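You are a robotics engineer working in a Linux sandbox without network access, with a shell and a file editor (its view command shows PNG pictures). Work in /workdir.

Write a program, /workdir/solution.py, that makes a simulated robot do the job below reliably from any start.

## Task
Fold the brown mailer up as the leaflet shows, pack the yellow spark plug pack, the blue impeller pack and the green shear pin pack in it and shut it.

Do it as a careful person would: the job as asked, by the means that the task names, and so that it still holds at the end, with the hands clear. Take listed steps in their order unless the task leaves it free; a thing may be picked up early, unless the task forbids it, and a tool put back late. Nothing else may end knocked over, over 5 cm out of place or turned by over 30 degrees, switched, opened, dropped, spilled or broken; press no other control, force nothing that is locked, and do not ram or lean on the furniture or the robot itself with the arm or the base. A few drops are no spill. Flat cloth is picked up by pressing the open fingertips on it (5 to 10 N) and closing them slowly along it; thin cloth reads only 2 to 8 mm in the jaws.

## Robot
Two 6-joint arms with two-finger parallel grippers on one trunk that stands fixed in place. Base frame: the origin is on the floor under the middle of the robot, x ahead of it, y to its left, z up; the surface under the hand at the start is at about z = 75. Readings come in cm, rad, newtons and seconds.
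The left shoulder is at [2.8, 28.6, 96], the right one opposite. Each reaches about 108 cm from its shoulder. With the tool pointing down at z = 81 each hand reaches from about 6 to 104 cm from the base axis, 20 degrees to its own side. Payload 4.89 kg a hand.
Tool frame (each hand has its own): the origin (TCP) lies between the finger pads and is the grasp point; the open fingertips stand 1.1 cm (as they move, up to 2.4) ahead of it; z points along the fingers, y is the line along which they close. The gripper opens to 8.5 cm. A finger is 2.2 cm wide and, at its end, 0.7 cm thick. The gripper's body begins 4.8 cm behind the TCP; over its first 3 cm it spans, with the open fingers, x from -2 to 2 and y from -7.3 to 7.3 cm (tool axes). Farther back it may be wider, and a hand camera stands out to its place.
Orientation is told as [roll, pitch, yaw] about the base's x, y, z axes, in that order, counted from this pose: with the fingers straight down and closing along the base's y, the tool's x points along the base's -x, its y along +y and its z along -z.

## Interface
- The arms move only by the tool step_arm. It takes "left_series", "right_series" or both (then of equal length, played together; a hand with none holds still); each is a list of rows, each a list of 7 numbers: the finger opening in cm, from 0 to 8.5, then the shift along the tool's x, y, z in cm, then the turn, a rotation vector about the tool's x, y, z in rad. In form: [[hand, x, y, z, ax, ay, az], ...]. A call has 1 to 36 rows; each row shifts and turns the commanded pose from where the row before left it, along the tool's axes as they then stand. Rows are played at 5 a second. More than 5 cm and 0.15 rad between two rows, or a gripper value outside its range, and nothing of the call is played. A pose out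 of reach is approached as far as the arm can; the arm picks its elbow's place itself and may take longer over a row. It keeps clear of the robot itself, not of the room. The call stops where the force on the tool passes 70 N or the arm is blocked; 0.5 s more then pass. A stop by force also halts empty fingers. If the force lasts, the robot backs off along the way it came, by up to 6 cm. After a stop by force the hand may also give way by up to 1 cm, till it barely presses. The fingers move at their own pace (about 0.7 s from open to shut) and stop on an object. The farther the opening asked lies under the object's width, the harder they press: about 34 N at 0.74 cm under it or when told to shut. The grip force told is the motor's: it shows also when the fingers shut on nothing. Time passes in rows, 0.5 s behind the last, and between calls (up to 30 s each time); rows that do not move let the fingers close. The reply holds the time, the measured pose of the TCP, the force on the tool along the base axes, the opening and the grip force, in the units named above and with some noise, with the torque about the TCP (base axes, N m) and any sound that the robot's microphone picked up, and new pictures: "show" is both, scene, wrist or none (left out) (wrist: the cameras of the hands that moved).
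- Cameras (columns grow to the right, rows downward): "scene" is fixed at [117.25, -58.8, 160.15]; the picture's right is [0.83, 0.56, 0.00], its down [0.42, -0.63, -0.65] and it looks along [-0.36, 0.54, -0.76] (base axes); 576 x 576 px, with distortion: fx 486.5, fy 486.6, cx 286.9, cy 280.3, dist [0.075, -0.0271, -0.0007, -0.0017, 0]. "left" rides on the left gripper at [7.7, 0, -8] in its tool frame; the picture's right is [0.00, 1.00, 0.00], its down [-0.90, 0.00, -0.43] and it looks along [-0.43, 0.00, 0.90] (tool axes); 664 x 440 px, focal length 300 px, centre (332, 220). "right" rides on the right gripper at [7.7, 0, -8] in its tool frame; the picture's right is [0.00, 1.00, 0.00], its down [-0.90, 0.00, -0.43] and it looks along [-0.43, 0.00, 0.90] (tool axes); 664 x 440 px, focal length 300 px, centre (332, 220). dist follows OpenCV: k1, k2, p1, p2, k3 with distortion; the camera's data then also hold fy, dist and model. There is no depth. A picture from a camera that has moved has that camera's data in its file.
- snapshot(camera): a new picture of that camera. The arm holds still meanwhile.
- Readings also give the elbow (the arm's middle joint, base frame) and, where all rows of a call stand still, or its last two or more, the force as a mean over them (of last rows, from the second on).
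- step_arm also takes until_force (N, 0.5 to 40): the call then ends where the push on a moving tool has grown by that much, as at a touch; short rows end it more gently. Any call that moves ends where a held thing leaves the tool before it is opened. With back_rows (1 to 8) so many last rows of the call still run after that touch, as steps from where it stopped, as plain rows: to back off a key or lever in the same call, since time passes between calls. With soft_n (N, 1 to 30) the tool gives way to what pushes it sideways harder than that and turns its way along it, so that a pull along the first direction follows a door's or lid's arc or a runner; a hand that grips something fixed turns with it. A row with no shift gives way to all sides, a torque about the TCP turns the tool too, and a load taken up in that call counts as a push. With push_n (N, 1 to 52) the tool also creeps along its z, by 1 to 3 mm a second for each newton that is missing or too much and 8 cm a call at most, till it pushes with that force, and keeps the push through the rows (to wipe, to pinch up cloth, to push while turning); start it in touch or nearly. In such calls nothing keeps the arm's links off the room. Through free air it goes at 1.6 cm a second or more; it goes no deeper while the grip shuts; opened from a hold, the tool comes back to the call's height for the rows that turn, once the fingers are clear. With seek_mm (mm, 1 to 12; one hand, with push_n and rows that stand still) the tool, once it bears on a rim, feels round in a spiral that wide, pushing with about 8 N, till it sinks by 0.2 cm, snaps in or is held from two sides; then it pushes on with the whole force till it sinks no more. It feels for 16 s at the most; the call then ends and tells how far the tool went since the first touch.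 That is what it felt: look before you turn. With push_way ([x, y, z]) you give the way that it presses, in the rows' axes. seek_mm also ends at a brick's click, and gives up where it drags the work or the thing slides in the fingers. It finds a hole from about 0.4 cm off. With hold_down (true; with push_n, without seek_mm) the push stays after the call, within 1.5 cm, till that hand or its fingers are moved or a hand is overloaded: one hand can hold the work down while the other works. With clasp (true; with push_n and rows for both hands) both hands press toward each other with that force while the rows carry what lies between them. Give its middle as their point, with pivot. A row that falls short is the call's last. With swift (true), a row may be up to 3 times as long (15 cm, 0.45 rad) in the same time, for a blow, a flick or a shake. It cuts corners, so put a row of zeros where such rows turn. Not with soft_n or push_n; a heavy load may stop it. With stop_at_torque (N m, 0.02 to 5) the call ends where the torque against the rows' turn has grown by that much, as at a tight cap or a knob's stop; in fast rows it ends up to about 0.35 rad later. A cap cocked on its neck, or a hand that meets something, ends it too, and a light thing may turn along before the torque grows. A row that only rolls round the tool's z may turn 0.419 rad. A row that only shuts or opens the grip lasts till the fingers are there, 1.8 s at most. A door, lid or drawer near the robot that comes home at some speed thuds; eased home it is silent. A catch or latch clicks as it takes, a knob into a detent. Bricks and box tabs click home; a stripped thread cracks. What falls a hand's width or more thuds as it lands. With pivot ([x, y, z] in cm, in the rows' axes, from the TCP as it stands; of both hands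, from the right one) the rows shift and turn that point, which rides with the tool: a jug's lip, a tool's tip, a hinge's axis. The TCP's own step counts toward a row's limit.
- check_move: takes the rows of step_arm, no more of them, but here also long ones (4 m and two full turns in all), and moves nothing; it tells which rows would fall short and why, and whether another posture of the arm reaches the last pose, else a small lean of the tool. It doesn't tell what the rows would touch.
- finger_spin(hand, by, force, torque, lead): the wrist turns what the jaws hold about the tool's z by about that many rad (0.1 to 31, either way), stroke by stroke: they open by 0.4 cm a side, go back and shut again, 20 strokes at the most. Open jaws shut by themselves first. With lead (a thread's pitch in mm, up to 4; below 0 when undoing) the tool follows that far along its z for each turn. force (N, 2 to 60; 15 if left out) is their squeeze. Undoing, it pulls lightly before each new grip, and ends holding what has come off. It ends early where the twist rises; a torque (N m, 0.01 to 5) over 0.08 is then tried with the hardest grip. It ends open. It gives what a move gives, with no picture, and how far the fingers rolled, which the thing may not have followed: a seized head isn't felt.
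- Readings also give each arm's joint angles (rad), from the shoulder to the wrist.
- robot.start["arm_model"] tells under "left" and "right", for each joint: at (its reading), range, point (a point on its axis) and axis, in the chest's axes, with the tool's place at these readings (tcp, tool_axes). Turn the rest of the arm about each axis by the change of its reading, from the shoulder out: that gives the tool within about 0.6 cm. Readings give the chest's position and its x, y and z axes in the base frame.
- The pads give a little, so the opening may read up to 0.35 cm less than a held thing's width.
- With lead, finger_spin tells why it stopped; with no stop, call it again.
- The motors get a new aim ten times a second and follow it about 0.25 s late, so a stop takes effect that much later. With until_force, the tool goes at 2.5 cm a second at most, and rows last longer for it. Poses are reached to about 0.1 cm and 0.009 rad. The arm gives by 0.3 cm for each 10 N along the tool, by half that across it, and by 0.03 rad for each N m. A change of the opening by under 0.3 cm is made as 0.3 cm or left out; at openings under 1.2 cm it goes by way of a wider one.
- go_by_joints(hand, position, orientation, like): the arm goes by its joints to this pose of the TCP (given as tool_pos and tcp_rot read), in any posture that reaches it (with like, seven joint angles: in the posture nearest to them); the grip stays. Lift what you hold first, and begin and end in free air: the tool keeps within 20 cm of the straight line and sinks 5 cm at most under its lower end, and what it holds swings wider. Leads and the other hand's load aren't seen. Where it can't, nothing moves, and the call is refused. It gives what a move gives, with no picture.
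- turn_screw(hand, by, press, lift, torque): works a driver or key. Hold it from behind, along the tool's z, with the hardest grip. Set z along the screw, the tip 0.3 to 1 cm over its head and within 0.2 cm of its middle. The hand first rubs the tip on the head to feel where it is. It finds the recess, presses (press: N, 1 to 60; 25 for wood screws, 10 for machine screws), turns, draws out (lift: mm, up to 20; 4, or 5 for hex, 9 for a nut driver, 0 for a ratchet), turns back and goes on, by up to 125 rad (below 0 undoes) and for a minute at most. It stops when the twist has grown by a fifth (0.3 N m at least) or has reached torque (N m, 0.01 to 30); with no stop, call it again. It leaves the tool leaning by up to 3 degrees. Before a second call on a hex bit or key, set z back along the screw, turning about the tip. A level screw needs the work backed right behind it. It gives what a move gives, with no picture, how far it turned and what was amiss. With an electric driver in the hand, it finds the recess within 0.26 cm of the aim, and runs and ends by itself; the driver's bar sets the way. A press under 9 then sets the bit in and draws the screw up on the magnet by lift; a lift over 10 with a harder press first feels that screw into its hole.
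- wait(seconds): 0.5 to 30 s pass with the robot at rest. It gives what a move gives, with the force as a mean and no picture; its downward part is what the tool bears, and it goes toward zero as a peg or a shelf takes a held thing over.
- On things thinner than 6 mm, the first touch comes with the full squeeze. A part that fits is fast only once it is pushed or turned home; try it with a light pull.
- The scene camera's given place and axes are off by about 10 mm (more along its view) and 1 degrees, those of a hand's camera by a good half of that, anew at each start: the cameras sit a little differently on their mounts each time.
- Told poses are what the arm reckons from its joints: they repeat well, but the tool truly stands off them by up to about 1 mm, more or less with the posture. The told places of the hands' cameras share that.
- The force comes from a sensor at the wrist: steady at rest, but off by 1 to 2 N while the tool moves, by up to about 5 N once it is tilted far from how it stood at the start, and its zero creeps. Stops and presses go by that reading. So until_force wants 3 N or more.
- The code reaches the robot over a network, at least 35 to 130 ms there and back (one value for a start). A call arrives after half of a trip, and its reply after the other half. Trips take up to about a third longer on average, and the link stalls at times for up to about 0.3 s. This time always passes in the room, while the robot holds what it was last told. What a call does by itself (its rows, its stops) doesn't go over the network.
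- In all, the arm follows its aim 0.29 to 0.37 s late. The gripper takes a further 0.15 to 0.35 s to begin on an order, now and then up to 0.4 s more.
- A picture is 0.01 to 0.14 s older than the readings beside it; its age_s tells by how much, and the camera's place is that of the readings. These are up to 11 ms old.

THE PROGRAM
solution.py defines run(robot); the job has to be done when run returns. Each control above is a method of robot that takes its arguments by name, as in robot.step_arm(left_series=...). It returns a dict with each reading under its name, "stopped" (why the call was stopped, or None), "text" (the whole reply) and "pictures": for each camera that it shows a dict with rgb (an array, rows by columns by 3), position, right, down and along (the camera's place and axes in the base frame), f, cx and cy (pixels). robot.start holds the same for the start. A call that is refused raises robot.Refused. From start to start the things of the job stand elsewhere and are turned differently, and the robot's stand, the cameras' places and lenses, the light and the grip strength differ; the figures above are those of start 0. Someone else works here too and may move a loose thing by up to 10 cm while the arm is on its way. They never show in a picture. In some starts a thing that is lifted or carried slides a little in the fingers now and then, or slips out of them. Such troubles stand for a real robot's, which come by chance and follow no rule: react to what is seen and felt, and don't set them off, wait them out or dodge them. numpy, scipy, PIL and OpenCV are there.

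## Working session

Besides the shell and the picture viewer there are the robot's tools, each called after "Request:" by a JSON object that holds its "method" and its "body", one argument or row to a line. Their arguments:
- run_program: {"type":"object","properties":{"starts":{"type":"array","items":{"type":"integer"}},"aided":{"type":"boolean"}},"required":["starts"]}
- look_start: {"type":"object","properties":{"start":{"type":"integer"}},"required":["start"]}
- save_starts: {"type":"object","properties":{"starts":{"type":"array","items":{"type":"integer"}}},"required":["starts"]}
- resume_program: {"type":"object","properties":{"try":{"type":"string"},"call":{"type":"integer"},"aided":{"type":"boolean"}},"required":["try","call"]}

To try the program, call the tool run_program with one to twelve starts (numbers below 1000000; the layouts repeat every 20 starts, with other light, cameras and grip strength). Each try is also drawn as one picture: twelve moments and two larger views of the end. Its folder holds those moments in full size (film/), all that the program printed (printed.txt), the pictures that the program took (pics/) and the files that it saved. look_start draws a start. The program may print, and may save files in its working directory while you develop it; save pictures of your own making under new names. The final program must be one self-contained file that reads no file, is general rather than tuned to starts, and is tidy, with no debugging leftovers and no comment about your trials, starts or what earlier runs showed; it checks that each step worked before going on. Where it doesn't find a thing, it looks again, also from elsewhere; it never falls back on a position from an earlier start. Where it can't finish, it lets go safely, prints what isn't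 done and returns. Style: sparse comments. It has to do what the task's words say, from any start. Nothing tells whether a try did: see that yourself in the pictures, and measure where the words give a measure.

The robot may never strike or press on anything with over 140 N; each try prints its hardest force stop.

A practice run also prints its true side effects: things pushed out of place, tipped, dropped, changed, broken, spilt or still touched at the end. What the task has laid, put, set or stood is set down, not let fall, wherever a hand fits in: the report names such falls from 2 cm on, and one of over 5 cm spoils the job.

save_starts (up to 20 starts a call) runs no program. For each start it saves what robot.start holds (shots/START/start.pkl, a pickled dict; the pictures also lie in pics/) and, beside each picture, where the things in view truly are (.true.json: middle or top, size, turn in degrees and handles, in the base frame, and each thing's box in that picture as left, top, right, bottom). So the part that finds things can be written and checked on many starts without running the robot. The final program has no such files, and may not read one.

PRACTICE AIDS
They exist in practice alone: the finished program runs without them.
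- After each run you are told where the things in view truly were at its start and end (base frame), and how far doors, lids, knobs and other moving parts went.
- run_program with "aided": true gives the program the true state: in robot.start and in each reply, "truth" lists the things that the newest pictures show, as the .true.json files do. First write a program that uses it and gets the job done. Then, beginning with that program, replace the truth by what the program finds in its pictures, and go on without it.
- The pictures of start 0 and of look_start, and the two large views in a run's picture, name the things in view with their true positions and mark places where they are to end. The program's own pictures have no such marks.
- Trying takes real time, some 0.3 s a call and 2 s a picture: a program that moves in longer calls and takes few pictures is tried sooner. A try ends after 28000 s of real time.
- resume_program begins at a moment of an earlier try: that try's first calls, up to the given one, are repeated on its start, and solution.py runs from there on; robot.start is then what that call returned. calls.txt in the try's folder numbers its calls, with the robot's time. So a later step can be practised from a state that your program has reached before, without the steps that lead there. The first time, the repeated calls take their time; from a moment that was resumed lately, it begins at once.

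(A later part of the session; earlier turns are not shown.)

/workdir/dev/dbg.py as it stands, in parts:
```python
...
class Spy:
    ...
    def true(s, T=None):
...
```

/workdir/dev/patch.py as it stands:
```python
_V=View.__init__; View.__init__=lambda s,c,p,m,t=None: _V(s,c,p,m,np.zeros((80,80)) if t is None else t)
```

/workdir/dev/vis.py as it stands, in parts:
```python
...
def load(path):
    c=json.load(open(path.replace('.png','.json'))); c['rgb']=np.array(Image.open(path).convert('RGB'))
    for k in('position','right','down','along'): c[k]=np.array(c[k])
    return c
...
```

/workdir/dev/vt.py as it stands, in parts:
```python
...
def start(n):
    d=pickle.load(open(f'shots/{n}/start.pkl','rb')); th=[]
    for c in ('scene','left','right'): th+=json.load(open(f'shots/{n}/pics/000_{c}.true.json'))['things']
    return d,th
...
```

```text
truly, at the start (base frame, cm): brown mailer middle [52.8, 30.9, 75.1], turned -103.0 degrees; yellow spark plug pack middle [65.0, -8.4, 77.1], turned -90.0 degrees; brown mailer inside top [53.2, 30.8, 75.3], turned -103.0 degrees; blue impeller pack middle [58.0, -8.4, 77.2], turned -90.0 degrees; green shear pin pack middle [50.0, -8.5, 76.9], turned -90.0 degrees; brown mailer left outer wall middle [55.9, 44.0, 75.1], turned to 0.0 degrees (shut 90.0, open 0.0); brown mailer left wall top middle [56.7, 47.4, 75.1], turned to 0.0 degrees (shut 90.0, open 0.0); brown mailer left front ear middle [46.8, 45.4, 75.1], turned to -0.0 degrees (shut 90.0, open 0.0); brown mailer left inner wall middle [57.5, 50.7, 75.1], turned to 0.0 degrees (shut 90.0, open 0.0); spares board middle [56.5, -8.4, 75.4], turned -90.0 degrees; brown mailer left back ear middle [64.7, 41.1, 75.1], turned to 0.0 degrees (shut 90.0, open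 0.0); brown mailer front wall middle [43.8, 33.0, 75.1], turned to 0.0 degrees (shut 90.0, open 0.0); brown mailer back wall middle [61.9, 28.7, 75.1], turned to -0.0 degrees (shut 90.0, open 0.0); brown mailer left lid wing middle [73.5, 37.8, 75.1], turned to 0.0 degrees (shut 90.0, open 0.0); brown mailer lid middle [70.8, 26.6, 75.1], turned to -0.0 degrees (shut 90.0, open 0.0); brown mailer right outer wall middle [49.7, 17.7, 75.1], turned to 0.0 degrees (shut 90.0, open 0.0)
truly, at the end (base frame, cm): brown mailer right wall top middle [55.9, 13.4, 81.5], turned to 83.2 degrees (shut 90.0, open 0.0); brown mailer left wall top middle [61.7, 32.6, 81.5], turned to 85.5 degrees (shut 90.0, open 0.0); brown mailer right outer wall middle [55.8, 13.1, 78.3], turned to 89.6 degrees (shut 90.0, open 0.0); brown mailer right lid wing middle [56.1, 14.2, 79.0], turned to 89.0 degrees (shut 90.0, open 0.0); brown mailer right inner wall middle [56.0, 13.8, 78.4], turned to 96.1 degrees (shut 90.0, open 0.0); brown mailer left outer wall middle [61.8, 32.9, 78.3], turned to 89.6 degrees (shut 90.0, open 0.0); spares board middle [56.5, -8.4, 75.4], turned -90.0 degrees; brown mailer left lid wing middle [61.5, 31.9, 79.0], turned to 89.0 degrees (shut 90.0, open 0.0); brown mailer left inner wall middle [61.6, 32.2, 78.4], turned to 93.9 degrees (shut 90.0, open 0.0); brown mailer lid middle [58.8, 23.0, 81.3], turned to 89.9 degrees (shut 90.0, open 0.0); brown mailer tuck flap middle [53.2, 24.7, 78.4], turned to 89.8 degrees (shut 90.0, open 0.0); brown mailer front wall middle [52.9, 24.8, 78.3], turned to 89.2 degrees (shut 90.0, open 0.0); brown mailer back wall middle [64.6, 21.2, 78.3], turned to 91.2 degrees (shut 90.0, open 0.0); mailer leaflet middle [95.1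, 31.0, 88.3], turned -82.0 degrees
truly, parts that move: brown mailer left outer wall turns from 90 (shut) to 0 (open) degrees: 0 at the start, 0 to 90.4 on the way, 89.6 at the end; brown mailer left wall top turns from 90 (shut) to 0 (open) degrees: 0 at the start, -0.5 to 86.5 on the way, 85.5 at the end; brown mailer left front ear turns from 90 (shut) to 0 (open) degrees: -0 at the start, -17.9 to 148.4 on the way, 89.5 at the end; brown mailer left inner wall turns from 90 (shut) to 0 (open) degrees: 0 at the start, 0 to 110.7 on the way, 93.9 at the end; brown mailer left back ear turns from 90 (shut) to 0 (open) degrees: 0 at the start, -24.1 to 145.1 on the way, 89.6 at the end; brown mailer front wall turns from 90 (shut) to 0 (open) degrees: 0 at the start, 0 to 142.8 on the way, 89.2 at the end; brown mailer back wall turns from 90 (shut) to 0 (open) degrees: -0 at the start, -0 to 146.2 on the way, 91.2 at the end; brown mailer left lid wing turns from 90 (shut) to 0 (open) degrees: 0 at the start, 0 to 90.4 on the way, 89 at the end
end 13 553

start 75: the program ran to its end; ended at 567 s after 283 calls; force stops 0; side effects: none; picture: runs/067_start75/film.png
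truly, at the start (base frame, cm): brown mailer middle [51.5, 4.6, 75.1], turned -127.0 degrees; yellow spark plug pack middle [58.4, -30.0, 77.1], turned -91.0 degrees; brown mailer inside top [51.8, 4.3, 75.3], turned -127.0 degrees; blue impeller pack middle [51.4, -29.9, 77.2], turned -91.0 degrees; green shear pin pack middle [43.4, -29.7, 76.9], turned -91.0 degrees; spares board middle [49.9, -29.9, 75.4], turned -91.0 degrees; brown mailer back wall middle [58.9, -1.0, 75.1], turned to -0.0 degrees (shut 90.0, open 0.0); brown mailer right lid wing middle [59.4, -15.8, 75.1], turned to 0.0 degrees (shut 90.0, open 0.0); brown mailer left back ear middle [66.5, 9.3, 75.1], turned to 0.0 degrees (shut 90.0, open 0.0); brown mailer left outer wall middle [59.6, 15.4, 75.1], turned to 0.0 degrees (shut 90.0, open 0.0); brown mailer right back ear middle [51.2, -11.1, 75.1], turned to 0.0 degrees (shut 90.0, open 0.0); brown mailer front wall middle [44.1, 10.1, 75.1], turned to 0.0 degrees (shut 90.0, open 0.0); brown mailer lid middle [66.2, -6.5, 75.1], turned to 0.0 degrees (shut 90.0, open 0.0); brown mailer left wall top middle [61.7, 18.2, 75.1], turned to 0.0 degrees (shut 90.0, open 0.0); brown mailer right inner wall middle [39.2, -11.8, 75.1], turned to 0.0 degrees (shut 90.0, open 0.0); brown mailer right outer wall middle [43.4, -6.2, 75.1], turned to 0.0 degrees (shut 90.0, open 0.0)
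truly, at the end (base frame, cm): brown mailer right wall top middle [54.6, -2.5, 81.5], turned to 81.5 degrees (shut 90.0, open 0.0); brown mailer left wall top middle [60.2, 16.7, 81.5], turned to 81.1 degrees (shut 90.0, open 0.0); brown mailer right outer wall middle [54.6, -2.9, 78.3], turned to 89.6 degrees (shut 90.0, open 0.0); brown mailer left outer wall middle [60.3, 17.0, 78.3], turned to 89.6 degrees (shut 90.0, open 0.0); brown mailer right lid wing middle [54.9, -1.8, 79.0], turned to 89.0 degrees (shut 90.0, open 0.0); brown mailer right inner wall middle [54.8, -2.2, 78.4], turned to 97.8 degrees (shut 90.0, open 0.0); brown mailer left lid wing middle [60.0, 16.0, 79.0], turned to 89.0 degrees (shut 90.0, open 0.0); brown mailer left inner wall middle [60.1, 16.4, 78.5], turned to 98.1 degrees (shut 90.0, open 0.0); spares board middle [49.9, -29.9, 75.4], turned -91.0 degrees; brown mailer lid middle [57.5, 7.1, 81.3], turned to 90.2 degrees (shut 90.0, open 0.0); brown mailer tuck flap middle [51.8, 8.7, 78.4], turned to 89.5 degrees (shut 90.0, open 0.0); brown mailer front wall middle [51.5, 8.8, 78.3], turned to 89.2 degrees (shut 90.0, open 0.0); brown mailer back wall middle [63.3, 5.4, 78.3], turned to 91.2 degrees (shut 90.0, open 0.0); mailer leaflet middle [91.4, 12.4, 88.3], turned -90.0 degrees
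truly, parts that move: brown mailer back wall turns from 90 (shut) to 0 (open) degrees: -0 at the start, -0 to 91.2 on the way, 91.2 at the end; brown mailer right lid wing turns from 90 (shut) to 0 (open) degrees: 0 at the start, 0 to 89.3 on the way, 89 at the end; brown mailer left back ear turns from 90 (shut) to 0 (open) degrees: 0 at the start, -24.3 to 148.9 on the way, 89.6 at the end; brown mailer left outer wall turns from 90 (shut) to 0 (open) degrees: 0 at the start, 0 to 90.4 on the way, 89.6 at the end; brown mailer right back ear turns from 90 (shut) to 0 (open) degrees: 0 at the start, -22.4 to 149.1 on the way, 89.5 at the end; brown mailer front wall turns from 90 (shut) to 0 (open) degrees: 0 at the start, 0 to 146 on the way, 89.2 at the end; brown mailer lid turns from 90 (shut) to 0 (open) degrees: 0 at the start, 0 to 90.2 on the way, 90.2 at the end; brown mailer left wall top turns from 90 (shut) to 0 (open) degrees: 0 at the start, -0.5 to 82.4 on the way, 81.1 at the end
end 13 567

start 77: the program ran to its end; ended at 546 s after 287 calls; force stops 0; side effects: none; picture: runs/067_start77/film.png
truly, at the start (base frame, cm): brown mailer middle [54.2, 7.0, 75.1], turned -53.0 degrees; yellow spark plug pack middle [51.6, -21.2, 77.1], turned 81.0 degrees; brown mailer inside top [54.5, 7.2, 75.3], turned -53.0 degrees; blue impeller pack middle [58.5, -22.3, 77.2], turned 81.0 degrees; green shear pin pack middle [66.4, -23.6, 76.9], turned 81.0 degrees; brown mailer lid middle [68.9, 18.1, 75.1], turned to -0.0 degrees (shut 90.0, open 0.0); brown mailer left lid wing middle [62.0, 27.4, 75.1], turned to 0.0 degrees (shut 90.0, open 0.0); brown mailer tuck flap middle [75.9, 23.4, 75.1], turned to -0.0 degrees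 (shut 90.0, open 0.0); brown mailer back wall middle [61.6, 12.6, 75.1], turned to -0.0 degrees (shut 90.0, open 0.0); brown mailer left back ear middle [53.8, 22.7, 75.1], turned to 0.0 degrees (shut 90.0, open 0.0); used spark plug middle [67.4, -54.5, 79.4], turned -180.0 degrees; brown mailer right lid wing middle [75.9, 9.0, 75.1], turned to 0.0 degrees (shut 90.0, open 0.0); used spark plug middle [71.0, -54.5, 79.4], turned -180.0 degrees; spares board middle [60.0, -22.6, 75.4], turned 81.0 degrees; spark plug block middle [67.4, -54.5, 76.5], turned -180.0 degrees; brown mailer right back ear middle [69.2, 2.4, 75.1], turned to 0.0 degrees (shut 90.0, open 0.0)
truly, at the end (base frame, cm): brown mailer right wall top middle [59.0, 4.4, 81.5], turned to 81.7 degrees (shut 90.0, open 0.0); brown mailer left wall top middle [64.8, 23.6, 81.5], turned to 80.4 degrees (shut 90.0, open 0.0); brown mailer right outer wall middle [58.9, 4.1, 78.3], turned to 89.6 degrees (shut 90.0, open 0.0); brown mailer right inner wall middle [59.1, 4.8, 78.4], turned to 97.6 degrees (shut 90.0, open 0.0); brown mailer right lid wing middle [59.2, 5.1, 78.9], turned to 89.0 degrees (shut 90.0, open 0.0); brown mailer left outer wall middle [64.9, 23.9, 78.3], turned to 89.6 degrees (shut 90.0, open 0.0); brown mailer left inner wall middle [64.7, 23.2, 78.5], turned to 98.9 degrees (shut 90.0, open 0.0); brown mailer left lid wing middle [64.6, 22.8, 78.9], turned to 89.0 degrees (shut 90.0, open 0.0); spares board middle [60.0, -22.6, 75.4], turned 81.0 degrees; brown mailer lid middle [61.9, 14.0, 81.3], turned to 90.6 degrees (shut 90.0, open 0.0); brown mailer front wall middle [56.0, 15.8, 78.3], turned to 89.1 degrees (shut 90.0, open 0.0); brown mailer tuck flap middle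 [56.3, 15.7, 78.3], turned to 89.1 degrees (shut 90.0, open 0.0); brown mailer back wall middle [67.7, 12.2, 78.3], turned to 91.2 degrees (shut 90.0, open 0.0)
truly, parts that move: brown mailer lid turns from 90 (shut) to 0 (open) degrees: -0 at the start, -0 to 90.6 on the way, 90.6 at the end; brown mailer left lid wing turns from 90 (shut) to 0 (open) degrees: 0 at the start, 0 to 90.1 on the way, 89 at the end; brown mailer tuck flap turns from 90 (shut) to 0 (open) degrees: -0 at the start, -0 to 106.3 on the way, 89.1 at the end; brown mailer back wall turns from 90 (shut) to 0 (open) degrees: -0 at the start, -0 to 91.2 on the way, 91.2 at the end; brown mailer left back ear turns from 90 (shut) to 0 (open) degrees: 0 at the start, -24 to 148.7 on the way, 89.6 at the end; brown mailer right lid wing turns from 90 (shut) to 0 (open) degrees: 0 at the start, 0 to 90.3 on the way, 89 at the end; brown mailer right back ear turns from 90 (shut) to 0 (open) degrees: 0 at the start, -23.4 to 149.7 on the way, 89.6 at the end; brown mailer right front ear turns from 90 (shut) to 0 (open) degrees: -0 at the start, -26.9 to 148.4 on the way, 89.5 at the end
end 13 546

start 78: the program ran to its end; ended at 567 s after 281 calls; force stops 0; side effects: none; picture: runs/067_start78/film.png
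truly, at the start (base frame, cm): brown mailer middle [48.0, 20.0, 75.1], turned -105.0 degrees; yellow spark plug pack middle [58.1, -11.2, 77.1], turned -69.0 degrees; brown mailer inside top [48.4, 19.9, 75.3], turned -105.0 degrees; blue impeller pack middle [51.6, -13.7, 77.2], turned -69.0 degrees; green shear pin pack middle [44.1, -16.6, 76.9], turned -69.0 degrees; brown mailer left back ear middle [60.2, 29.9, 75.1], turned to 0.0 degrees (shut 90.0, open 0.0); brown mailer left inner wall middle [53.4, 39.7, 75.1], turned to 0.0 degrees (shut 90.0, open 0.0); brown mailer left wall top middle [52.5, 36.4, 75.1], turned to 0.0 degrees (shut 90.0, open 0.0); brown mailer left lid wing middle [68.9, 26.2, 75.1], turned to 0.0 degrees (shut 90.0, open 0.0); brown mailer left outer wall middle [51.6, 33.0, 75.1], turned to 0.0 degrees (shut 90.0, open 0.0); brown mailer left front ear middle [42.5, 34.7, 75.1], turned to -0.0 degrees (shut 90.0, open 0.0); brown mailer back wall middle [57.0, 17.6, 75.1], turned to -0.0 degrees (shut 90.0, open 0.0); brown mailer lid middle [65.8, 15.1, 75.1], turned to -0.0 degrees (shut 90.0, open 0.0); used spark plug middle [67.4, -44.5, 79.4], turned 180.0 degrees; used spark plug middle [71.0, -44.5, 79.4], turned 180.0 degrees; spark plug block middle [67.4, -44.5, 76.5], turned 180.0 degrees
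truly, at the end (base frame, cm): spares board middle [50.2, -14.2, 75.4], turned -69.0 degrees; brown mailer right wall top middle [57.8, 4.9, 81.5], turned to 81.3 degrees (shut 90.0, open 0.0); brown mailer left wall top middle [63.2, 24.2, 81.5], turned to 87.0 degrees (shut 90.0, open 0.0); brown mailer right outer wall middle [57.7, 4.6, 78.3], turned to 89.6 degrees (shut 90.0, open 0.0); brown mailer left outer wall middle [63.3, 24.5, 78.3], turned to 89.6 degrees (shut 90.0, open 0.0); brown mailer right inner wall middle [57.9, 5.3, 78.5], turned to 98.0 degrees (shut 90.0, open 0.0); brown mailer right lid wing middle [58.0, 5.6, 78.9], turned to 89.0 degrees (shut 90.0, open 0.0); brown mailer left inner wall middle [63.1, 23.8, 78.4], turned to 92.4 degrees (shut 90.0, open 0.0); brown mailer left lid wing middle [63.0, 23.5, 78.9], turned to 89.0 degrees (shut 90.0, open 0.0); brown mailer lid middle [60.5, 14.6, 81.2], turned to 91.0 degrees (shut 90.0, open 0.0); brown mailer front wall middle [54.5, 16.2, 78.3], turned to 89.2 degrees (shut 90.0, open 0.0); brown mailer back wall middle [66.4, 12.9, 78.3], turned to 91.2 degrees (shut 90.0, open 0.0); mailer leaflet middle [95.1, 13.9, 88.3], turned -104.0 degrees; used spark plug middle [67.4, -44.5, 79.4], turned 180.0 degrees; spark plug block middle [67.4, -44.5, 76.5], turned 180.0 degrees; used spark plug middle [71.0, -44.5, 79.4], turned 180.0 degrees
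truly, parts that move: brown mailer left back ear turns from 90 (shut) to 0 (open) degrees: 0 at the start, -24.2 to 146.4 on the way, 89.6 at the end; brown mailer left inner wall turns from 90 (shut) to 0 (open) degrees: 0 at the start, 0 to 118.8 on the way, 92.4 at the end; brown mailer left wall top turns from 90 (shut) to 0 (open) degrees: 0 at the start, -0.4 to 88.5 on the way, 87 at the end; brown mailer left lid wing turns from 90 (shut) to 0 (open) degrees: 0 at the start, 0 to 90.9 on the way, 89 at the end; brown mailer left outer wall turns from 90 (shut) to 0 (open) degrees: 0 at the start, 0 to 90.4 on the way, 89.6 at the end; brown mailer left front ear turns from 90 (shut) to 0 (open) degrees: -0 at the start, -21.7 to 147.8 on the way, 89.5 at the end; brown mailer back wall turns from 90 (shut) to 0 (open) degrees: -0 at the start, -0 to 146.3 on the way, 91.2 at the end; brown mailer lid turns from 90 (shut) to 0 (open) degrees: -0 at the start, -0 to 91 on the way, 91 at the end
end 13 566

start 79: the program ran to its end; ended at 522 s after 276 calls; force stops 0; side effects: none; picture: runs/067_start79/film.png
truly, at the start (base frame, cm): brown mailer middle [46.5, 17.9, 75.1], turned -52.0 degrees; yellow spark plug pack middle [47.6, -12.5, 77.1], turned 57.0 degrees; brown mailer inside top [46.8, 18.2, 75.3], turned -52.0 degrees; blue impeller pack middle [53.4, -16.3, 77.2], turned 57.0 degrees; green shear pin pack middle [60.1, -20.7, 76.9], turned 57.0 degrees; spares board middle [54.6, -17.1, 75.4], turned 57.0 degrees; brown mailer lid middle [60.9, 29.4, 75.1], turned to 0.0 degrees (shut 90.0, open 0.0); brown mailer left lid wing middle [53.9, 38.5, 75.1], turned to 0.0 degrees (shut 90.0, open 0.0); brown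 mailer back wall middle [53.8, 23.7, 75.1], turned to -0.0 degrees (shut 90.0, open 0.0); brown mailer tuck flap middle [67.8, 34.8, 75.1], turned to -0.0 degrees (shut 90.0, open 0.0); brown mailer right inner wall middle [59.2, 1.9, 75.1], turned to 0.0 degrees (shut 90.0, open 0.0); brown mailer right front ear middle [47.2, 2.3, 75.1], turned to -0.0 degrees (shut 90.0, open 0.0); brown mailer left back ear middle [45.8, 33.6, 75.1], turned to 0.0 degrees (shut 90.0, open 0.0); brown mailer right wall top middle [57.0, 4.6, 75.1], turned to 0.0 degrees (shut 90.0, open 0.0); brown mailer right lid wing middle [68.2, 20.4, 75.1], turned to 0.0 degrees (shut 90.0, open 0.0); brown mailer right outer wall middle [54.9, 7.4, 75.1], turned to 0.0 degrees (shut 90.0, open 0.0)
truly, at the end (base frame, cm): brown mailer right wall top middle [53.4, 4.6, 81.5], turned to 81.8 degrees (shut 90.0, open 0.0); brown mailer left wall top middle [59.1, 23.8, 81.5], turned to 85.3 degrees (shut 90.0, open 0.0); brown mailer right outer wall middle [53.3, 4.2, 78.3], turned to 89.6 degrees (shut 90.0, open 0.0); brown mailer left outer wall middle [59.2, 24.1, 78.3], turned to 89.6 degrees (shut 90.0, open 0.0); brown mailer right lid wing middle [53.6, 5.3, 79.0], turned to 89.0 degrees (shut 90.0, open 0.0); brown mailer right inner wall middle [53.5, 4.9, 78.4], turned to 97.5 degrees (shut 90.0, open 0.0); brown mailer left lid wing middle [58.9, 23.0, 79.0], turned to 89.0 degrees (shut 90.0, open 0.0); spares board middle [54.6, -17.1, 75.4], turned 57.0 degrees; brown mailer left inner wall middle [59.0, 23.4, 78.4], turned to 94.1 degrees (shut 90.0, open 0.0); brown mailer lid middle [56.3, 14.1, 81.3], turned to 89.8 degrees (shut 90.0, open 0.0); brown mailer tuck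 flap middle [50.6, 15.8, 78.4], turned to 89.9 degrees (shut 90.0, open 0.0); brown mailer front wall middle [50.3, 15.9, 78.3], turned to 89.1 degrees (shut 90.0, open 0.0); brown mailer back wall middle [62.1, 12.4, 78.3], turned to 91.2 degrees (shut 90.0, open 0.0); mailer leaflet middle [90.6, 10.5, 88.3], turned -87.0 degrees
truly, parts that move: brown mailer lid turns from 90 (shut) to 0 (open) degrees: 0 at the start, 0 to 89.8 on the way, 89.8 at the end; brown mailer left lid wing turns from 90 (shut) to 0 (open) degrees: 0 at the start, 0 to 90.4 on the way, 89 at the end; brown mailer back wall turns from 90 (shut) to 0 (open) degrees: -0 at the start, -0 to 146.3 on the way, 91.2 at the end; brown mailer tuck flap turns from 90 (shut) to 0 (open) degrees: -0 at the start, -1 to 113 on the way, 89.9 at the end; brown mailer right inner wall turns from 90 (shut) to 0 (open) degrees: 0 at the start, 0 to 109.6 on the way, 97.5 at the end; brown mailer right front ear turns from 90 (shut) to 0 (open) degrees: -0 at the start, -27.9 to 146.4 on the way, 89.5 at the end; brown mailer left back ear turns from 90 (shut) to 0 (open) degrees: 0 at the start, -24.2 to 148.8 on the way, 89.6 at the end; brown mailer right wall top turns from 90 (shut) to 0 (open) degrees: 0 at the start, 0 to 99.5 on the way, 81.8 at the end
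end 13 522

start 48: the program ran to its end; ended at 570 s after 301 calls; force stops 0; side effects: none; picture: runs/067_start48/film.png
truly, at the start (base frame, cm): brown mailer middle [52.8, 30.9, 75.1], turned -103.0 degrees; yellow spark plug pack middle [65.0, -8.4, 77.1], turned -90.0 degrees; brown mailer inside top [53.2, 30.8, 75.3], turned -103.0 degrees; blue impeller pack middle [58.0, -8.4, 77.2], turned -90.0 degrees; green shear pin pack middle [50.0, -8.5, 76.9], turned -90.0 degrees; brown mailer front wall middle [43.8, 33.0, 75.1], turned to 0.0 degrees (shut 90.0, open 0.0); brown mailer back wall middle [61.9, 28.7, 75.1], turned to -0.0 degrees (shut 90.0, open 0.0); brown mailer left outer wall middle [55.9, 44.0, 75.1], turned to 0.0 degrees (shut 90.0, open 0.0); brown mailer left front ear middle [46.8, 45.4, 75.1], turned to -0.0 degrees (shut 90.0, open 0.0); used spark plug middle [67.4, -39.5, 79.4], turned 180.0 degrees; brown mailer right outer wall middle [49.7, 17.7, 75.1], turned to 0.0 degrees (shut 90.0, open 0.0); spares board middle [56.5, -8.4, 75.4], turned -90.0 degrees; used spark plug middle [71.0, -39.5, 79.4], turned 180.0 degrees; brown mailer right front ear middle [41.0, 20.6, 75.1], turned to -0.0 degrees (shut 90.0, open 0.0); brown mailer left wall top middle [56.7, 47.4, 75.1], turned to 0.0 degrees (shut 90.0, open 0.0); brown mailer left back ear middle [64.7, 41.1, 75.1], turned to 0.0 degrees (shut 90.0, open 0.0)
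truly, at the end (base frame, cm): brown mailer left wall top middle [61.2, 32.0, 81.5], turned to 89.0 degrees (shut 90.0, open 0.0); brown mailer right wall top middle [55.6, 12.8, 81.5], turned to 81.5 degrees (shut 90.0, open 0.0); brown mailer left outer wall middle [61.2, 32.3, 78.3], turned to 89.6 degrees (shut 90.0, open 0.0); brown mailer right outer wall middle [55.5, 12.5, 78.3], turned to 89.6 degrees (shut 90.0, open 0.0); brown mailer left lid wing middle [60.9, 31.3, 78.9], turned to 89.0 degrees (shut 90.0, open 0.0); brown mailer left inner wall middle [61.0, 31.7, 78.4], turned to 90.4 degrees (shut 90.0, open 0.0); spares board middle [56.6, -8.5, 75.4], turned -90.0 degrees; brown mailer right inner wall middle [55.7, 13.1, 78.4], turned to 97.8 degrees (shut 90.0, open 0.0); brown mailer right lid wing middle [55.8, 13.5, 78.9], turned to 89.0 degrees (shut 90.0, open 0.0); brown mailer lid middle [58.4, 22.4, 81.3], turned to 90.5 degrees (shut 90.0, open 0.0); brown mailer tuck flap middle [52.7, 24.0, 78.3], turned to 89.1 degrees (shut 90.0, open 0.0); brown mailer front wall middle [52.4, 24.1, 78.3], turned to 89.1 degrees (shut 90.0, open 0.0); brown mailer back wall middle [64.2, 20.7, 78.3], turned to 91.2 degrees (shut 90.0, open 0.0); mailer leaflet middle [95.1, 31.0, 88.3], turned -82.0 degrees
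truly, parts that move: brown mailer front wall turns from 90 (shut) to 0 (open) degrees: 0 at the start, 0 to 142.5 on the way, 89.1 at the end; brown mailer back wall turns from 90 (shut) to 0 (open) degrees: -0 at the start, -0 to 91.2 on the way, 91.2 at the end; brown mailer left outer wall turns from 90 (shut) to 0 (open) degrees: 0 at the start, 0 to 90.4 on the way, 89.6 at the end; brown mailer left front ear turns from 90 (shut) to 0 (open) degrees: -0 at the start, -17.2 to 149 on the way, 89.5 at the end; brown mailer right outer wall turns from 90 (shut) to 0 (open) degrees: 0 at the start, 0 to 90.4 on the way, 89.6 at the end; brown mailer right front ear turns from 90 (shut) to 0 (open) degrees: -0 at the start, -17.2 to 149.7 on the way, 89.5 at the end; brown mailer left wall top turns from 90 (shut) to 0 (open) degrees: 0 at the start, -0.5 to 90.4 on the way, 89 at the end; brown mailer left back ear turns from 90 (shut) to 0 (open) degrees: 0 at the start, -24.7 to 148.4 on the way, 89.6 at the end
TROUBLE 8 222 stopped in row 13 (right hand): the held thing left the tool; the commanded pose is now the measured one
end 13 570

start 72: the program ran to its end; ended at 651 s after 344 calls; force stops 0; side effects: none; picture: runs/067_start72/film.png
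truly, at the start (base frame, cm): brown mailer middle [51.5, 23.4, 75.1], turned -44.0 degrees; brown mailer inside top [51.8, 23.7, 75.3], turned -44.0 degrees; blue impeller pack middle [43.2, -10.3, 77.2], turned 95.0 degrees; green shear pin pack middle [51.2, -9.5, 76.9], turned 95.0 degrees; brown mailer lid middle [64.3, 36.7, 75.1], turned to 0.0 degrees (shut 90.0, open 0.0); brown mailer tuck flap middle [70.4, 43.0, 75.1], turned to -0.0 degrees (shut 90.0, open 0.0); brown mailer left lid wing middle [56.1, 44.7, 75.1], turned to 0.0 degrees (shut 90.0, open 0.0); brown mailer back wall middle [58.0, 30.1, 75.1], turned to -0.0 degrees (shut 90.0, open 0.0); brown mailer right lid wing middle [72.7, 28.7, 75.1], turned to 0.0 degrees (shut 90.0, open 0.0); brown mailer left back ear middle [48.7, 38.8, 75.1], turned to 0.0 degrees (shut 90.0, open 0.0); brown mailer right back ear middle [67.1, 21.1, 75.1], turned to 0.0 degrees (shut 90.0, open 0.0); spares board middle [44.7, -10.1, 75.4], turned 95.0 degrees; brown mailer left outer wall middle [41.8, 32.7, 75.1], turned to 0.0 degrees (shut 90.0, open 0.0); brown mailer left wall top middle [39.3, 35.2, 75.1], turned to 0.0 degrees (shut 90.0, open 0.0); brown mailer left inner wall middle [36.8, 37.5, 75.1], turned to 0.0 degrees (shut 90.0, open 0.0); brown mailer right outer wall middle [61.3, 14.0, 75.1], turned to 0.0 degrees (shut 90.0, open 0.0)
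truly, at the end (base frame, cm): spares board middle [44.8, -9.8, 75.4], turned 96.0 degrees; brown mailer right wall top middle [56.8, 4.5, 81.5], turned to 81.3 degrees (shut 90.0, open 0.0); brown mailer left wall top middle [62.8, 23.6, 81.5], turned to 79.8 degrees (shut 90.0, open 0.0); brown mailer right outer wall middle [56.7, 4.2, 78.3], turned to 89.6 degrees (shut 90.0, open 0.0); brown mailer left outer wall middle [62.9, 24.0, 78.3], turned to 89.6 degrees (shut 90.0, open 0.0); brown mailer right lid wing middle [57.0, 5.3, 79.0], turned to 89.0 degrees (shut 90.0, open 0.0); brown mailer right inner wall middle [56.9, 4.9, 78.5], turned to 98.0 degrees (shut 90.0, open 0.0); brown mailer left lid wing middle [62.5, 22.9, 79.0], turned to 89.0 degrees (shut 90.0, open 0.0); brown mailer left inner wall middle [62.7, 23.3, 78.5], turned to 99.5 degrees (shut 90.0, open 0.0); brown mailer lid middle [59.8, 14.1, 81.3], turned to 89.8 degrees (shut 90.0, open 0.0); brown mailer tuck flap middle [54.2, 15.8, 78.4], turned to 89.8 degrees (shut 90.0, open 0.0); brown mailer front wall middle [53.9, 15.9, 78.3], turned to 89.1 degrees (shut 90.0, open 0.0); brown mailer back wall middle [65.6, 12.3, 78.3], turned to 91.2 degrees (shut 90.0, open 0.0); mailer leaflet middle [89.6, 7.0, 88.3], turned -106.0 degrees
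truly, parts that move: brown mailer lid turns from 90 (shut) to 0 (open) degrees: 0 at the start, 0 to 89.8 on the way, 89.8 at the end; brown mailer tuck flap turns from 90 (shut) to 0 (open) degrees: -0 at the start, -1 to 110.5 on the way, 89.8 at the end; brown mailer left lid wing turns from 90 (shut) to 0 (open) degrees: 0 at the start, 0 to 90.4 on the way, 89 at the end; brown mailer back wall turns from 90 (shut) to 0 (open) degrees: -0 at the start, -0 to 146.1 on the way, 91.2 at the end; brown mailer right lid wing turns from 90 (shut) to 0 (open) degrees: 0 at the start, 0 to 89.5 on the way, 89 at the end; brown mailer left back ear turns from 90 (shut) to 0 (open) degrees: 0 at the start, -23.7 to 148.7 on the way, 89.6 at the end; brown mailer right back ear turns from 90 (shut) to 0 (open) degrees: 0 at the start, -22.2 to 151.9 on the way, 89.6 at the end; brown mailer left outer wall turns from 90 (shut) to 0 (open) degrees: 0 at the start, 0 to 90.4 on the way, 89.6 at the end
TROUBLE 7 221 stopped in row 5 (right hand): the held thing left the tool; the commanded pose is now the measured one
TROUBLE 8 265 stopped in row 15 (right hand): the held thing left the tool; the commanded pose is now the measured one
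end 13 651

start 66: the program ran to its end; ended at 558 s after 295 calls; force stops 0; side effects: none; picture: runs/067_start66/film.png
truly, at the start (base frame, cm): brown mailer middle [57.8, 31.9, 75.1], turned -64.0 degrees; yellow spark plug pack middle [49.5, 0.7, 77.1], turned 81.0 degrees; brown mailer inside top [58.2, 32.1, 75.3], turned -64.0 degrees; blue impeller pack middle [56.4, -0.3, 77.2], turned 81.0 degrees; green shear pin pack middle [64.3, -1.5, 76.9], turned 81.0 degrees; brown mailer left back ear middle [60.5, 47.4, 75.1], turned to 0.0 degrees (shut 90.0, open 0.0); spares board middle [57.9, -0.5, 75.4], turned 81.0 degrees; brown mailer left lid wing middle [69.4, 50.4, 75.1], turned to 0.0 degrees (shut 90.0, open 0.0); brown mailer left outer wall middle [51.9, 44.1, 75.1], turned to 0.0 degrees (shut 90.0, open 0.0); brown mailer left wall top middle [50.4, 47.2, 75.1], turned to 0.0 degrees (shut 90.0, open 0.0); brown mailer back wall middle [66.2, 36.0, 75.1], turned to -0.0 degrees (shut 90.0, open 0.0); brown mailer left inner wall middle [48.9, 50.3, 75.1], turned to 0.0 degrees (shut 90.0, open 0.0); brown mailer lid middle [74.4, 40.0, 75.1], turned to 0.0 degrees (shut 90.0, open 0.0); brown mailer left front ear middle [44.0, 39.4, 75.1], turned to -0.0 degrees (shut 90.0, open 0.0); brown mailer tuck flap middle [82.3, 43.8, 75.1], turned to -0.0 degrees (shut 90.0, open 0.0); brown mailer right inner wall middle [66.7, 13.6, 75.1], turned to 0.0 degrees (shut 90.0, open 0.0)
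truly, at the end (base frame, cm): brown mailer right wall top middle [59.4, 18.6, 81.5], turned to 89.7 degrees (shut 90.0, open 0.0); spares board middle [57.9, -0.5, 75.4], turned 81.0 degrees; brown mailer left wall top middle [65.1, 37.8, 81.5], turned to 88.4 degrees (shut 90.0, open 0.0); brown mailer right outer wall middle [59.3, 18.3, 78.3], turned to 89.6 degrees (shut 90.0, open 0.0); brown mailer left outer wall middle [65.2, 38.1, 78.3], turned to 89.6 degrees (shut 90.0, open 0.0); brown mailer right lid wing middle [59.6, 19.3, 78.9], turned to 88.9 degrees (shut 90.0, open 0.0); brown mailer right inner wall middle [59.5, 19.0, 78.4], turned to 89.8 degrees (shut 90.0, open 0.0); brown mailer left inner wall middle [65.0, 37.4, 78.4], turned to 91.0 degrees (shut 90.0, open 0.0); brown mailer left lid wing middle [64.9, 37.0, 78.9], turned to 89.0 degrees (shut 90.0, open 0.0); brown mailer lid middle [62.3, 28.2, 81.2], turned to 91.0 degrees (shut 90.0, open 0.0); brown mailer front wall middle [56.3, 30.0, 78.3], turned to 89.2 degrees (shut 90.0, open 0.0); brown mailer back wall middle [68.1, 26.4, 78.3], turned to 91.2 degrees (shut 90.0, open 0.0)
truly, parts that move: brown mailer left back ear turns from 90 (shut) to 0 (open) degrees: 0 at the start, -24 to 147.4 on the way, 89.6 at the end; brown mailer left lid wing turns from 90 (shut) to 0 (open) degrees: 0 at the start, 0 to 89.4 on the way, 89 at the end; brown mailer left outer wall turns from 90 (shut) to 0 (open) degrees: 0 at the start, 0 to 90.4 on the way, 89.6 at the end; brown mailer left wall top turns from 90 (shut) to 0 (open) degrees: 0 at the start, -0.5 to 89.4 on the way, 88.4 at the end; brown mailer back wall turns from 90 (shut) to 0 (open) degrees: -0 at the start, -0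 to 146.2 on the way, 91.2 at the end; brown mailer left inner wall turns from 90 (shut) to 0 (open) degrees: 0 at the start, 0 to 118.3 on the way, 91 at the end; brown mailer lid turns from 90 (shut) to 0 (open) degrees: 0 at the start, 0 to 91 on the way, 91 at the end; brown mailer left front ear turns from 90 (shut) to 0 (open) degrees: -0 at the start, -23.7 to 149.7 on the way, 89.5 at the end
end 13 558

start 67: the program ran to its end; ended at 546 s after 281 calls; force stops 0; side effects: none; picture: runs/067_start67/film.png
truly, at the start (base frame, cm): brown mailer middle [47.7, 26.1, 75.1], turned -92.0 degrees; yellow spark plug pack middle [54.3, -7.5, 77.1], turned -86.0 degrees; brown mailer inside top [48.1, 26.0, 75.3], turned -92.0 degrees; blue impeller pack middle [47.3, -8.0, 77.2], turned -86.0 degrees; green shear pin pack middle [39.3, -8.5, 76.9], turned -86.0 degrees; brown mailer left back ear middle [57.3, 38.4, 75.1], turned to 0.0 degrees (shut 90.0, open 0.0); brown mailer back wall middle [57.0, 25.7, 75.1], turned to -0.0 degrees (shut 90.0, open 0.0); brown mailer left lid wing middle [66.6, 36.9, 75.1], turned to 0.0 degrees (shut 90.0, open 0.0); brown mailer left outer wall middle [48.2, 39.6, 75.1], turned to 0.0 degrees (shut 90.0, open 0.0); brown mailer lid middle [66.1, 25.4, 75.1], turned to -0.0 degrees (shut 90.0, open 0.0); brown mailer left wall top middle [48.3, 43.0, 75.1], turned to 0.0 degrees (shut 90.0, open 0.0); brown mailer left inner wall middle [48.4, 46.5, 75.1], turned to 0.0 degrees (shut 90.0, open 0.0); brown mailer tuck flap middle [74.9, 25.0, 75.1], turned to -0.0 degrees (shut 90.0, open 0.0); brown mailer left front ear middle [39.0, 39.1, 75.1], turned to -0.0 degrees (shut 90.0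, open 0.0); used spark plug middle [62.4, -39.5, 79.4], turned 180.0 degrees; used spark plug middle [66.0, -39.5, 79.4], turned 180.0 degrees
truly, at the end (base frame, cm): spares board middle [45.8, -8.1, 75.4], turned -86.0 degrees; brown mailer right wall top middle [52.5, 4.6, 81.5], turned to 88.4 degrees (shut 90.0, open 0.0); brown mailer left wall top middle [58.2, 23.8, 81.5], turned to 84.7 degrees (shut 90.0, open 0.0); brown mailer right outer wall middle [52.4, 4.2, 78.3], turned to 89.6 degrees (shut 90.0, open 0.0); brown mailer left outer wall middle [58.3, 24.1, 78.3], turned to 89.6 degrees (shut 90.0, open 0.0); brown mailer right lid wing middle [52.7, 5.3, 78.9], turned to 89.0 degrees (shut 90.0, open 0.0); brown mailer right inner wall middle [52.6, 4.9, 78.4], turned to 90.9 degrees (shut 90.0, open 0.0); brown mailer left lid wing middle [58.0, 23.0, 78.9], turned to 89.0 degrees (shut 90.0, open 0.0); brown mailer left inner wall middle [58.1, 23.4, 78.4], turned to 94.6 degrees (shut 90.0, open 0.0); brown mailer lid middle [55.4, 14.2, 81.3], turned to 90.3 degrees (shut 90.0, open 0.0); brown mailer tuck flap middle [49.7, 15.8, 78.3], turned to 89.3 degrees (shut 90.0, open 0.0); brown mailer front wall middle [49.4, 15.9, 78.3], turned to 89.1 degrees (shut 90.0, open 0.0); brown mailer back wall middle [61.2, 12.5, 78.3], turned to 91.2 degrees (shut 90.0, open 0.0); mailer leaflet middle [89.5, 31.8, 88.3], turned -89.0 degrees; used spark plug middle [62.4, -39.5, 79.4], turned 180.0 degrees; spark plug block middle [62.4, -39.5, 76.5], turned 180.0 degrees
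truly, parts that move: brown mailer left back ear turns from 90 (shut) to 0 (open) degrees: 0 at the start, -25 to 148.8 on the way, 89.6 at the end; brown mailer back wall turns from 90 (shut) to 0 (open) degrees: -0 at the start, -0 to 91.2 on the way, 91.2 at the end; brown mailer left lid wing turns from 90 (shut) to 0 (open) degrees: 0 at the start, 0 to 89.3 on the way, 89 at the end; brown mailer left outer wall turns from 90 (shut) to 0 (open) degrees: 0 at the start, 0 to 90.4 on the way, 89.6 at the end; brown mailer lid turns from 90 (shut) to 0 (open) degrees: -0 at the start, -0 to 90.3 on the way, 90.3 at the end; brown mailer left wall top turns from 90 (shut) to 0 (open) degrees: 0 at the start, -0.5 to 85.9 on the way, 84.7 at the end; brown mailer left inner wall turns from 90 (shut) to 0 (open) degrees: 0 at the start, 0 to 115.8 on the way, 94.6 at the end; brown mailer tuck flap turns from 90 (shut) to 0 (open) degrees: -0 at the start, -0.8 to 108.9 on the way, 89.3 at the end
end 13 546
```

View /workdir/start0/pics/000_scene.png

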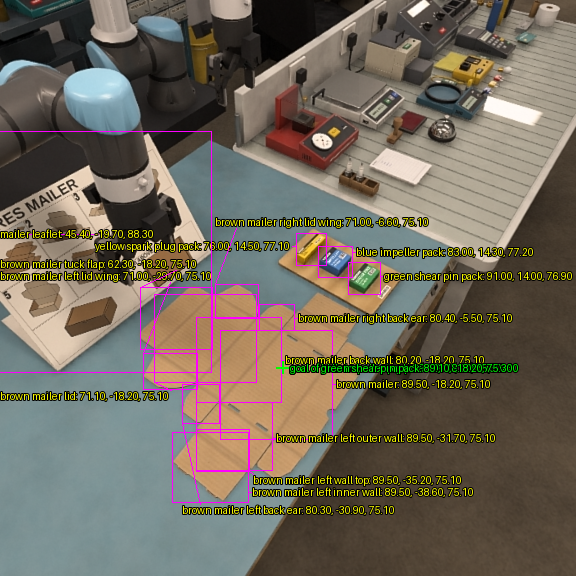

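```bash
cd /workdir
python3 - <<'E'
import json,glob
T={}
for f in glob.glob('shots/0/pics/*.true.json'):
    t=json.load(open(f)); t=t['things'] if isinstance(t,dict) else t
    for x in t: T[x['name']]=x
for n,x in T.items():
    if 'brown mailer ' in n: continue
    print(n, x.get('centre'), x.get('size'), x.get('yaw'))
E
ls dev; sed -n 1,200p dev/mock.py | cut -c1-220
```

```text
brown mailer [89.5, -18.2, 75.1] [20.6, 12.3, 0.3] 90.0
yellow spark plug pack [76.0, 14.5, 77.1] [9.0, 2.6, 2.4] 88.0
blue impeller pack [83.0, 14.3, 77.2] [5.6, 5.4, 2.6] 88.0
green shear pin pack [91.0, 14.0, 76.9] [7.0, 4.2, 2.0] 88.0
mailer leaflet [45.4, -19.7, 88.3] [42.0, 19.3, 26.5] 86.0
cal.py
dbg.py
e1.py
e10.py
e11.py
e12.py
e13.py
e14.py
e15.py
e16.py
e17.py
e18.py
e19.py
e2.py
e20.py
e21.py
e22.py
e23.py
e24.py
e3.py
e4.py
e5.py
e6.py
e7.py
e8.py
e9.py
e_fold_assist.txt
ed.py
l.sh
lg.sh
lib0.py
lib1.py
lib2.py
lib3.py
mk_all.sh
mock.py
opt.py
patch.py
res.py
rl.py
stats.py
t1.py
t2.py
t3.py
t4.py
t5.py
t6.py
t7.py
tip.py
top.py
vis.py
vt.py
wb.py
"""Offline stand-in: kinematics with joint limits, painted pictures of the belief."""
import sys, pickle, json, traceback, inspect
src=''.join(open(f'src/{n}').read() for n in sorted(__import__('os').listdir('src')))
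exec(compile(src,'all.py','exec')); open('/tmp/all.py','w').write(src)
np.set_printoptions(precision=2, suppress=True, linewidth=200)
exec('def true_pose'+open('dev/vt.py').read().split('def true_pose')[1].split('def mounts')[0])
M=MAILER; exec(open('dev/patch.py').read())
def flat(x,y,yaw): return dict(x=x,y=y,yaw=yaw,z=0,roll=0,**{h:0.0 for h in M.HINGES})
class Kin:
    def __init__(s,m):
        i=[0,1,3,4,5,6]; s.at=np.array(m['at'])[i]; s.rng=np.array(m['range'])[i]; s.P=np.array(m['point'])[i]+(0,0,96); s.A=np.array(m['axis'])[i]
        s.p=np.array(m['tcp'])+(0,0,96); s.R=np.array(m['tool_axes']).T; s.q=s.at.copy(); s.rng[2,1]=2.78
    def fk(s,q):
        R=np.eye(3); t=np.zeros(3); P=[];A=[]
        for p,a,d in zip(s.P,s.A,q-s.at):
            P.append(R@p+t); A.append(R@a); T=cv2.Rodrigues(unit(a)*d)[0]; t=t+R@(p-T@p); R=R@T
        return R@s.p+t,R@s.R,np.array(P),np.array(A)
    def ik(s,p,R):
        for _ in range(12):
            a,B,P,A=s.fk(s.q); e=np.r_[(p-a)/30,Rotation.from_matrix(R@B.T).as_rotvec()]
            if abs(e).max()<1e-4: break
            J=np.vstack([np.cross(A,a-P).T/30,A.T]); s.q=np.clip(s.q+np.clip(np.linalg.solve(J.T@J+1e-4*np.eye(6),J.T@e),-.3,.3),s.rng[:,0],s.rng[:,1])
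        return np.linalg.norm(e[:3])*30,np.min(np.minimum(s.q-s.rng[:,0],s.rng[:,1]-s.q)),np.linalg.svd(J if _ else np.eye(6))[1][-1]
def where():
    return '>'.join(f.function+':'+str(f.lineno) for f in inspect.stack(0)[::-1] if f.filename=='all.py' and f.function not in('run','attempt','go','move'))
class Mock:
    class Refused(Exception): pass
    def __init__(s,n,verbose=False):
        s.start,th=start(n); s.true=true_pose(th); s.kin={h:Kin(s.start['arm_model'][h]) for h in HAND.values()}; s.t=0; s.verbose=verbose
        s.pose={h:[np.array(s.start[h+'_tool_pos']),Rotation.from_euler('xyz',s.start[h+'_tcp_rot']).as_matrix()@np.diag([-1.,1,-1]),8.5] for h in s.kin}
        s.packs={p:dict(x=t['centre'][0],y=t['centre'][1],z=BOARD,yaw=t['yaw']) for p in SLOTS for t in th if t['name']==p.name}
        b=[t for t in th if 'board' in t['name'] or 'tray' in t['name']]; s.board=Pack('b',15,26,.9,None); s.bs=dict(x=b[0]['centre'][0],y=b[0]['centre'][1],z=0,yaw=b[0]['yaw']) if b else dict(x=84,y=14,z=0,yaw=90)
        s.edge=dict(zip(range(20),(35,73,77,69,73,73,87,87,85,79,69,65,78,77,69,61,72,70,82,77)))[n]; s.over=(-99,''); s.low={}; s.prised=False; s.held=None; s.log=[]; s.calls=0; s.shots=0; s.warned=set()
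    def reply(s,text=''):
        r={'stopped':None,'text':text,'time':s.t}; w=where()
        for h,(p,R,g) in s.pose.items():
            tip=p+R[:,2]*tip_length(g); F=np.zeros(3)
            if 'press' in w and tip[2]-1.1*abs(R[2,0])<75.35: F[2]=30*(75.35-tip[2]+1.1*abs(R[2,0]))
            if 'prise' in w: F=s.job.axes@V*-24*max(0,s.job.local(tip)[1]+13.52)*(abs(s.job.local(tip)[1]+13)<2); s.prised=True
            if g<0.1 and any(k in w for k in('clasp','wings','tuck_flap','square_back')): g=0.32
            if g<0.1 and ('lock' in w and 'square' not in w): g=0.93
            if g<0.1 and s.job.holder and HAND[s.job.holder]==h: g=0.32
            if h=='right':
                if s.held and g>s.held.width:
                    s.packs[s.held].update(z=CARD); s.held=None
                for pk,st in s.packs.items():
                    if not s.held and 1<g<pk.width and np.linalg.norm(tip-vec(st['x'],st['y'],TABLE+st['z']+.6))<1: s.held=pk
                if s.held:
                    g=s.held.width-0.1; s.packs[s.held]=dict(x=tip[0],y=tip[1],z=tip[2]-TABLE-.6,yaw=np.degrees(np.arctan2(R[1,0],R[0,0])))
            r.update({h+'_tool_pos':p,h+'_tcp_rot':Rotation.from_matrix(R@np.diag([-1.,1,-1])).as_euler('xyz'),h+'_contact_force':F,h+'_finger_gap':g})
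        if 'lock' in w: r['text']+='heard: click'
        return r
    def step_arm(s,**k):
        s.calls+=1; s.last='0.3' if 'lock' in where() and len(list(k.values())[0])<8 and s.job.arms.gap(1)+s.job.arms.gap(-1)>0.9 else ''
        n=0; w=where(); paths={}
        for h in s.kin:
            rs=k.get(h+'_series')
            if rs is None: continue
            json.dumps(rs); n=len(rs); assert 1<=n<=36; paths[h]=[]
            for r in rs:
                assert np.linalg.norm(r[1:4])<=5 and np.linalg.norm(r[4:])<=0.15 and 0<=r[0]<=8.5,r
                p,R,_=s.pose[h]; s.pose[h]=[p+R@r[1:4],R@Rotation.from_rotvec(r[4:]).as_matrix(),r[0]]; paths[h].append(s.pose[h])
                q0=s.kin[h].q.copy(); e,m,sv=s.kin[h].ik(*s.pose[h][:2]); dq=abs(s.kin[h].q-q0).max()
                if h=='left': s.over=max([s.over]+[(round(P[1]-s.edge),w[:12]) for P in s.kin[h].fk(s.kin[h].q)[2][3:] if P[2]<118])
                P=s.kin[h].fk(s.kin[h].q)[2]; key=h[0]+w.split(':')[0][:6]
                if P[3][2]<s.low.get(key,(89,))[0]: s.low[key]=(round(P[3][2],1),round(P[3][0]),round(P[3][1]))
                if (e>0.05 or m<0.04 or dq>0.42) and (w.split(':')[0],h) not in s.warned:
                    s.warned.add((w.split(':')[0],h)); print(f'   !! {w} {h} err {e:.2f} margin {m:.2f} dq {dq:.2f} q {s.kin[h].q} p {s.pose[h][0]}')
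        s.t+=0.2*n+0.7; s.log.append((w,paths,dict(s.job.state),{h:(list(s.pose[h]),s.kin[h].q.copy()) for h in s.kin}))
        if s.verbose: print(f'{s.calls} t={s.t:.0f} {w} n={n}',*[f'{h[0]} {s.kin[h].q}' for h in paths])
        return s.reply()
    def check_move(s,**k):
        import copy
        for h in s.kin:
            kin=copy.deepcopy(s.kin[h]); a=s.pose[h]
            for r in k.get(h+'_series') or []:
                b=(a[0]+a[1]@r[1:4],a[1]@Rotation.from_rotvec(r[4:]).as_matrix(),0)
                for c in trace(a,[b],4,.14):
                    e,m,_=kin.ik(*c[:2])
                    if e>.05 or m<.01: return {'text':h+' hand would fall short'}
                a=b
        return {'text':'fine'}
    def wait(s,seconds): s.t+=seconds+0.2; return s.reply()
    def snapshot(s,camera):
        s.shots+=1
        if camera=='scene': return {'pictures':{camera:s.start['pictures']['scene']}}
        p,R,_=s.pose[camera]; w=where()
        pic=dict(position=p+R@(7.7,0,-8),right=R@(0,1,0),down=R@unit((-.9,0,-.43)),along=R@unit((-.43,0,.9)),f=300,cx=332,cy=220,rgb=np.zeros((440,664,3),np.uint8))
        pic['rgb'][:]=(125,160,170); v=View(camera,pic,np.zeros(6)); st=dict(s.true if 'survey' in w else s.job.state)
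        if s.prised and st['front wall']<9: st['front wall']=16
        if 'tilt' in w:
            f=[f for f in inspect.stack(0) if f.function=='tilt'][0].frame.f_locals; st.update(f['options'][-1])
        if s.job.free is not None and 'survey' not in w: s.job.arms.mounts[camera][:]=0
        pic['rgb'][v.silhouette(s.board,s.bs)>0]=(205,170,120)
        pic['rgb'][v.silhouette(MAILER,st)>0]=(200,160,115)
        for pk,c in ((GREEN,(50,150,70)),(YELLOW,(230,190,30)),(BLUE,(50,100,190))):
            if (vec(s.packs[pk]['x'],s.packs[pk]['y'],TABLE)-v.position)@v.axes[2]>5: pic['rgb'][v.silhouette(pk,s.packs[pk])>0]=c
        return {'pictures':{camera:pic}}
def play(n,verbose=False):
    r=Mock(n,verbose); job=r.job=Job(r); job.survey(); print(n,'start',np.array([job.state[k] for k in('x','y','yaw')]))
    for name,step in job.steps():
        if 'pack' in name: r.packs.update({p:dict(st,x=job.point((u,.35,0))[0],y=job.point((u,.35,0))[1]) for p,u in ((GREEN,-5.7),(YELLOW,6.5)) for st in [r.packs[p]] if st['z']==CARD})
        try: step()
        except Trouble as t: print('   TROUBLE',name,t,[f'{f.name}:{f.lineno}' for f in traceback.extract_tb(t.__traceback__)][1:])
        if verbose or len(sys.argv)==2 or name.endswith(('ready','back wall')): print(f'{name} t={r.t:.0f} calls={r.calls} shots={r.shots}',np.array([job.state[k] for k in('x','y','yaw')]))
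    job.withdraw(); print('over',r.over,'place',np.array(job.place),'board',round(r.bs['x']),round(r.bs['y']),r.low)
    pickle.dump(r.log,open(f'/tmp/mock{n}.pkl','wb'))
    return r
if __name__=='__main__':
    for n in sys.argv[1:]:
        if n!='-v': play(int(n),'-v' in sys.argv)
```

```bash
cd /workdir && cat dev/patch.py | cut -c1-200 | head -20; cat dev/mk_all.sh; nproc; python3 - <<'E'
import pickle,numpy as np
np.set_printoptions(precision=1,suppress=True,linewidth=200)
s=pickle.load(open('shots/0/start.pkl','rb')); m=s['arm_model']['right']
for k in('at','range','point','axis','tcp','tool_axes'): print(k,np.round(m[k],2).tolist())
E
```

```text
_V=View.__init__; View.__init__=lambda s,c,p,m,t=None: _V(s,c,p,m,np.zeros((80,80)) if t is None else t)
cd /workdir; (python3 dev/mock.py 1 2 3 4 5 6 7 8 9 10 > /tmp/m1.txt 2>&1 &  python3 dev/mock.py 11 12 13 14 15 16 17 18 19 > /tmp/m2.txt 2>&1; wait); cat /tmp/m1.txt /tmp/m2.txt | sed -E 's/ t=[0-9]+ calls=[0-9]+ shots=[0-9]+//; s/raising the back wall/fold/; s/setting the box ready/shut/' | tr '\n' ' ' | sed -E 's/ ([0-9]+ start|!!|TROUBLE)/\n\1/g; s/\.[0-9]+//g' | cut -c1-200
2
at [0.05, 0.36, 0.0, 1.44, 1.81, 1.57, 0.05]
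range [[-2.97, 2.97], [-1.66, 1.95], [0.0, 0.0], [0.03, 2.86], [-1.15, 4.76], [-2.97, 2.97], [-3.05, 3.05]]
point [[6.0, -42.0, 0.0], [5.33, -28.22, 0.0], [5.33, -28.22, 0.0], [21.07, -40.56, 39.72], [59.13, -38.7, 30.53], [58.51, -26.02, 30.53], [68.5, -25.54, 20.54]]
axis [[0.0, 0.0, 1.0], [-0.05, 1.0, 0.0], [0.0, 0.0, 0.0], [-0.05, 1.0, 0.0], [0.05, -1.0, 0.0], [-1.0, -0.05, -0.0], [0.0, -0.0, -1.0]]
tcp [68.51, -25.55, 6.33]
tool_axes [[-1.0, -0.0, -0.0], [-0.0, 1.0, -0.0], [0.0, -0.0, -1.0]]
```

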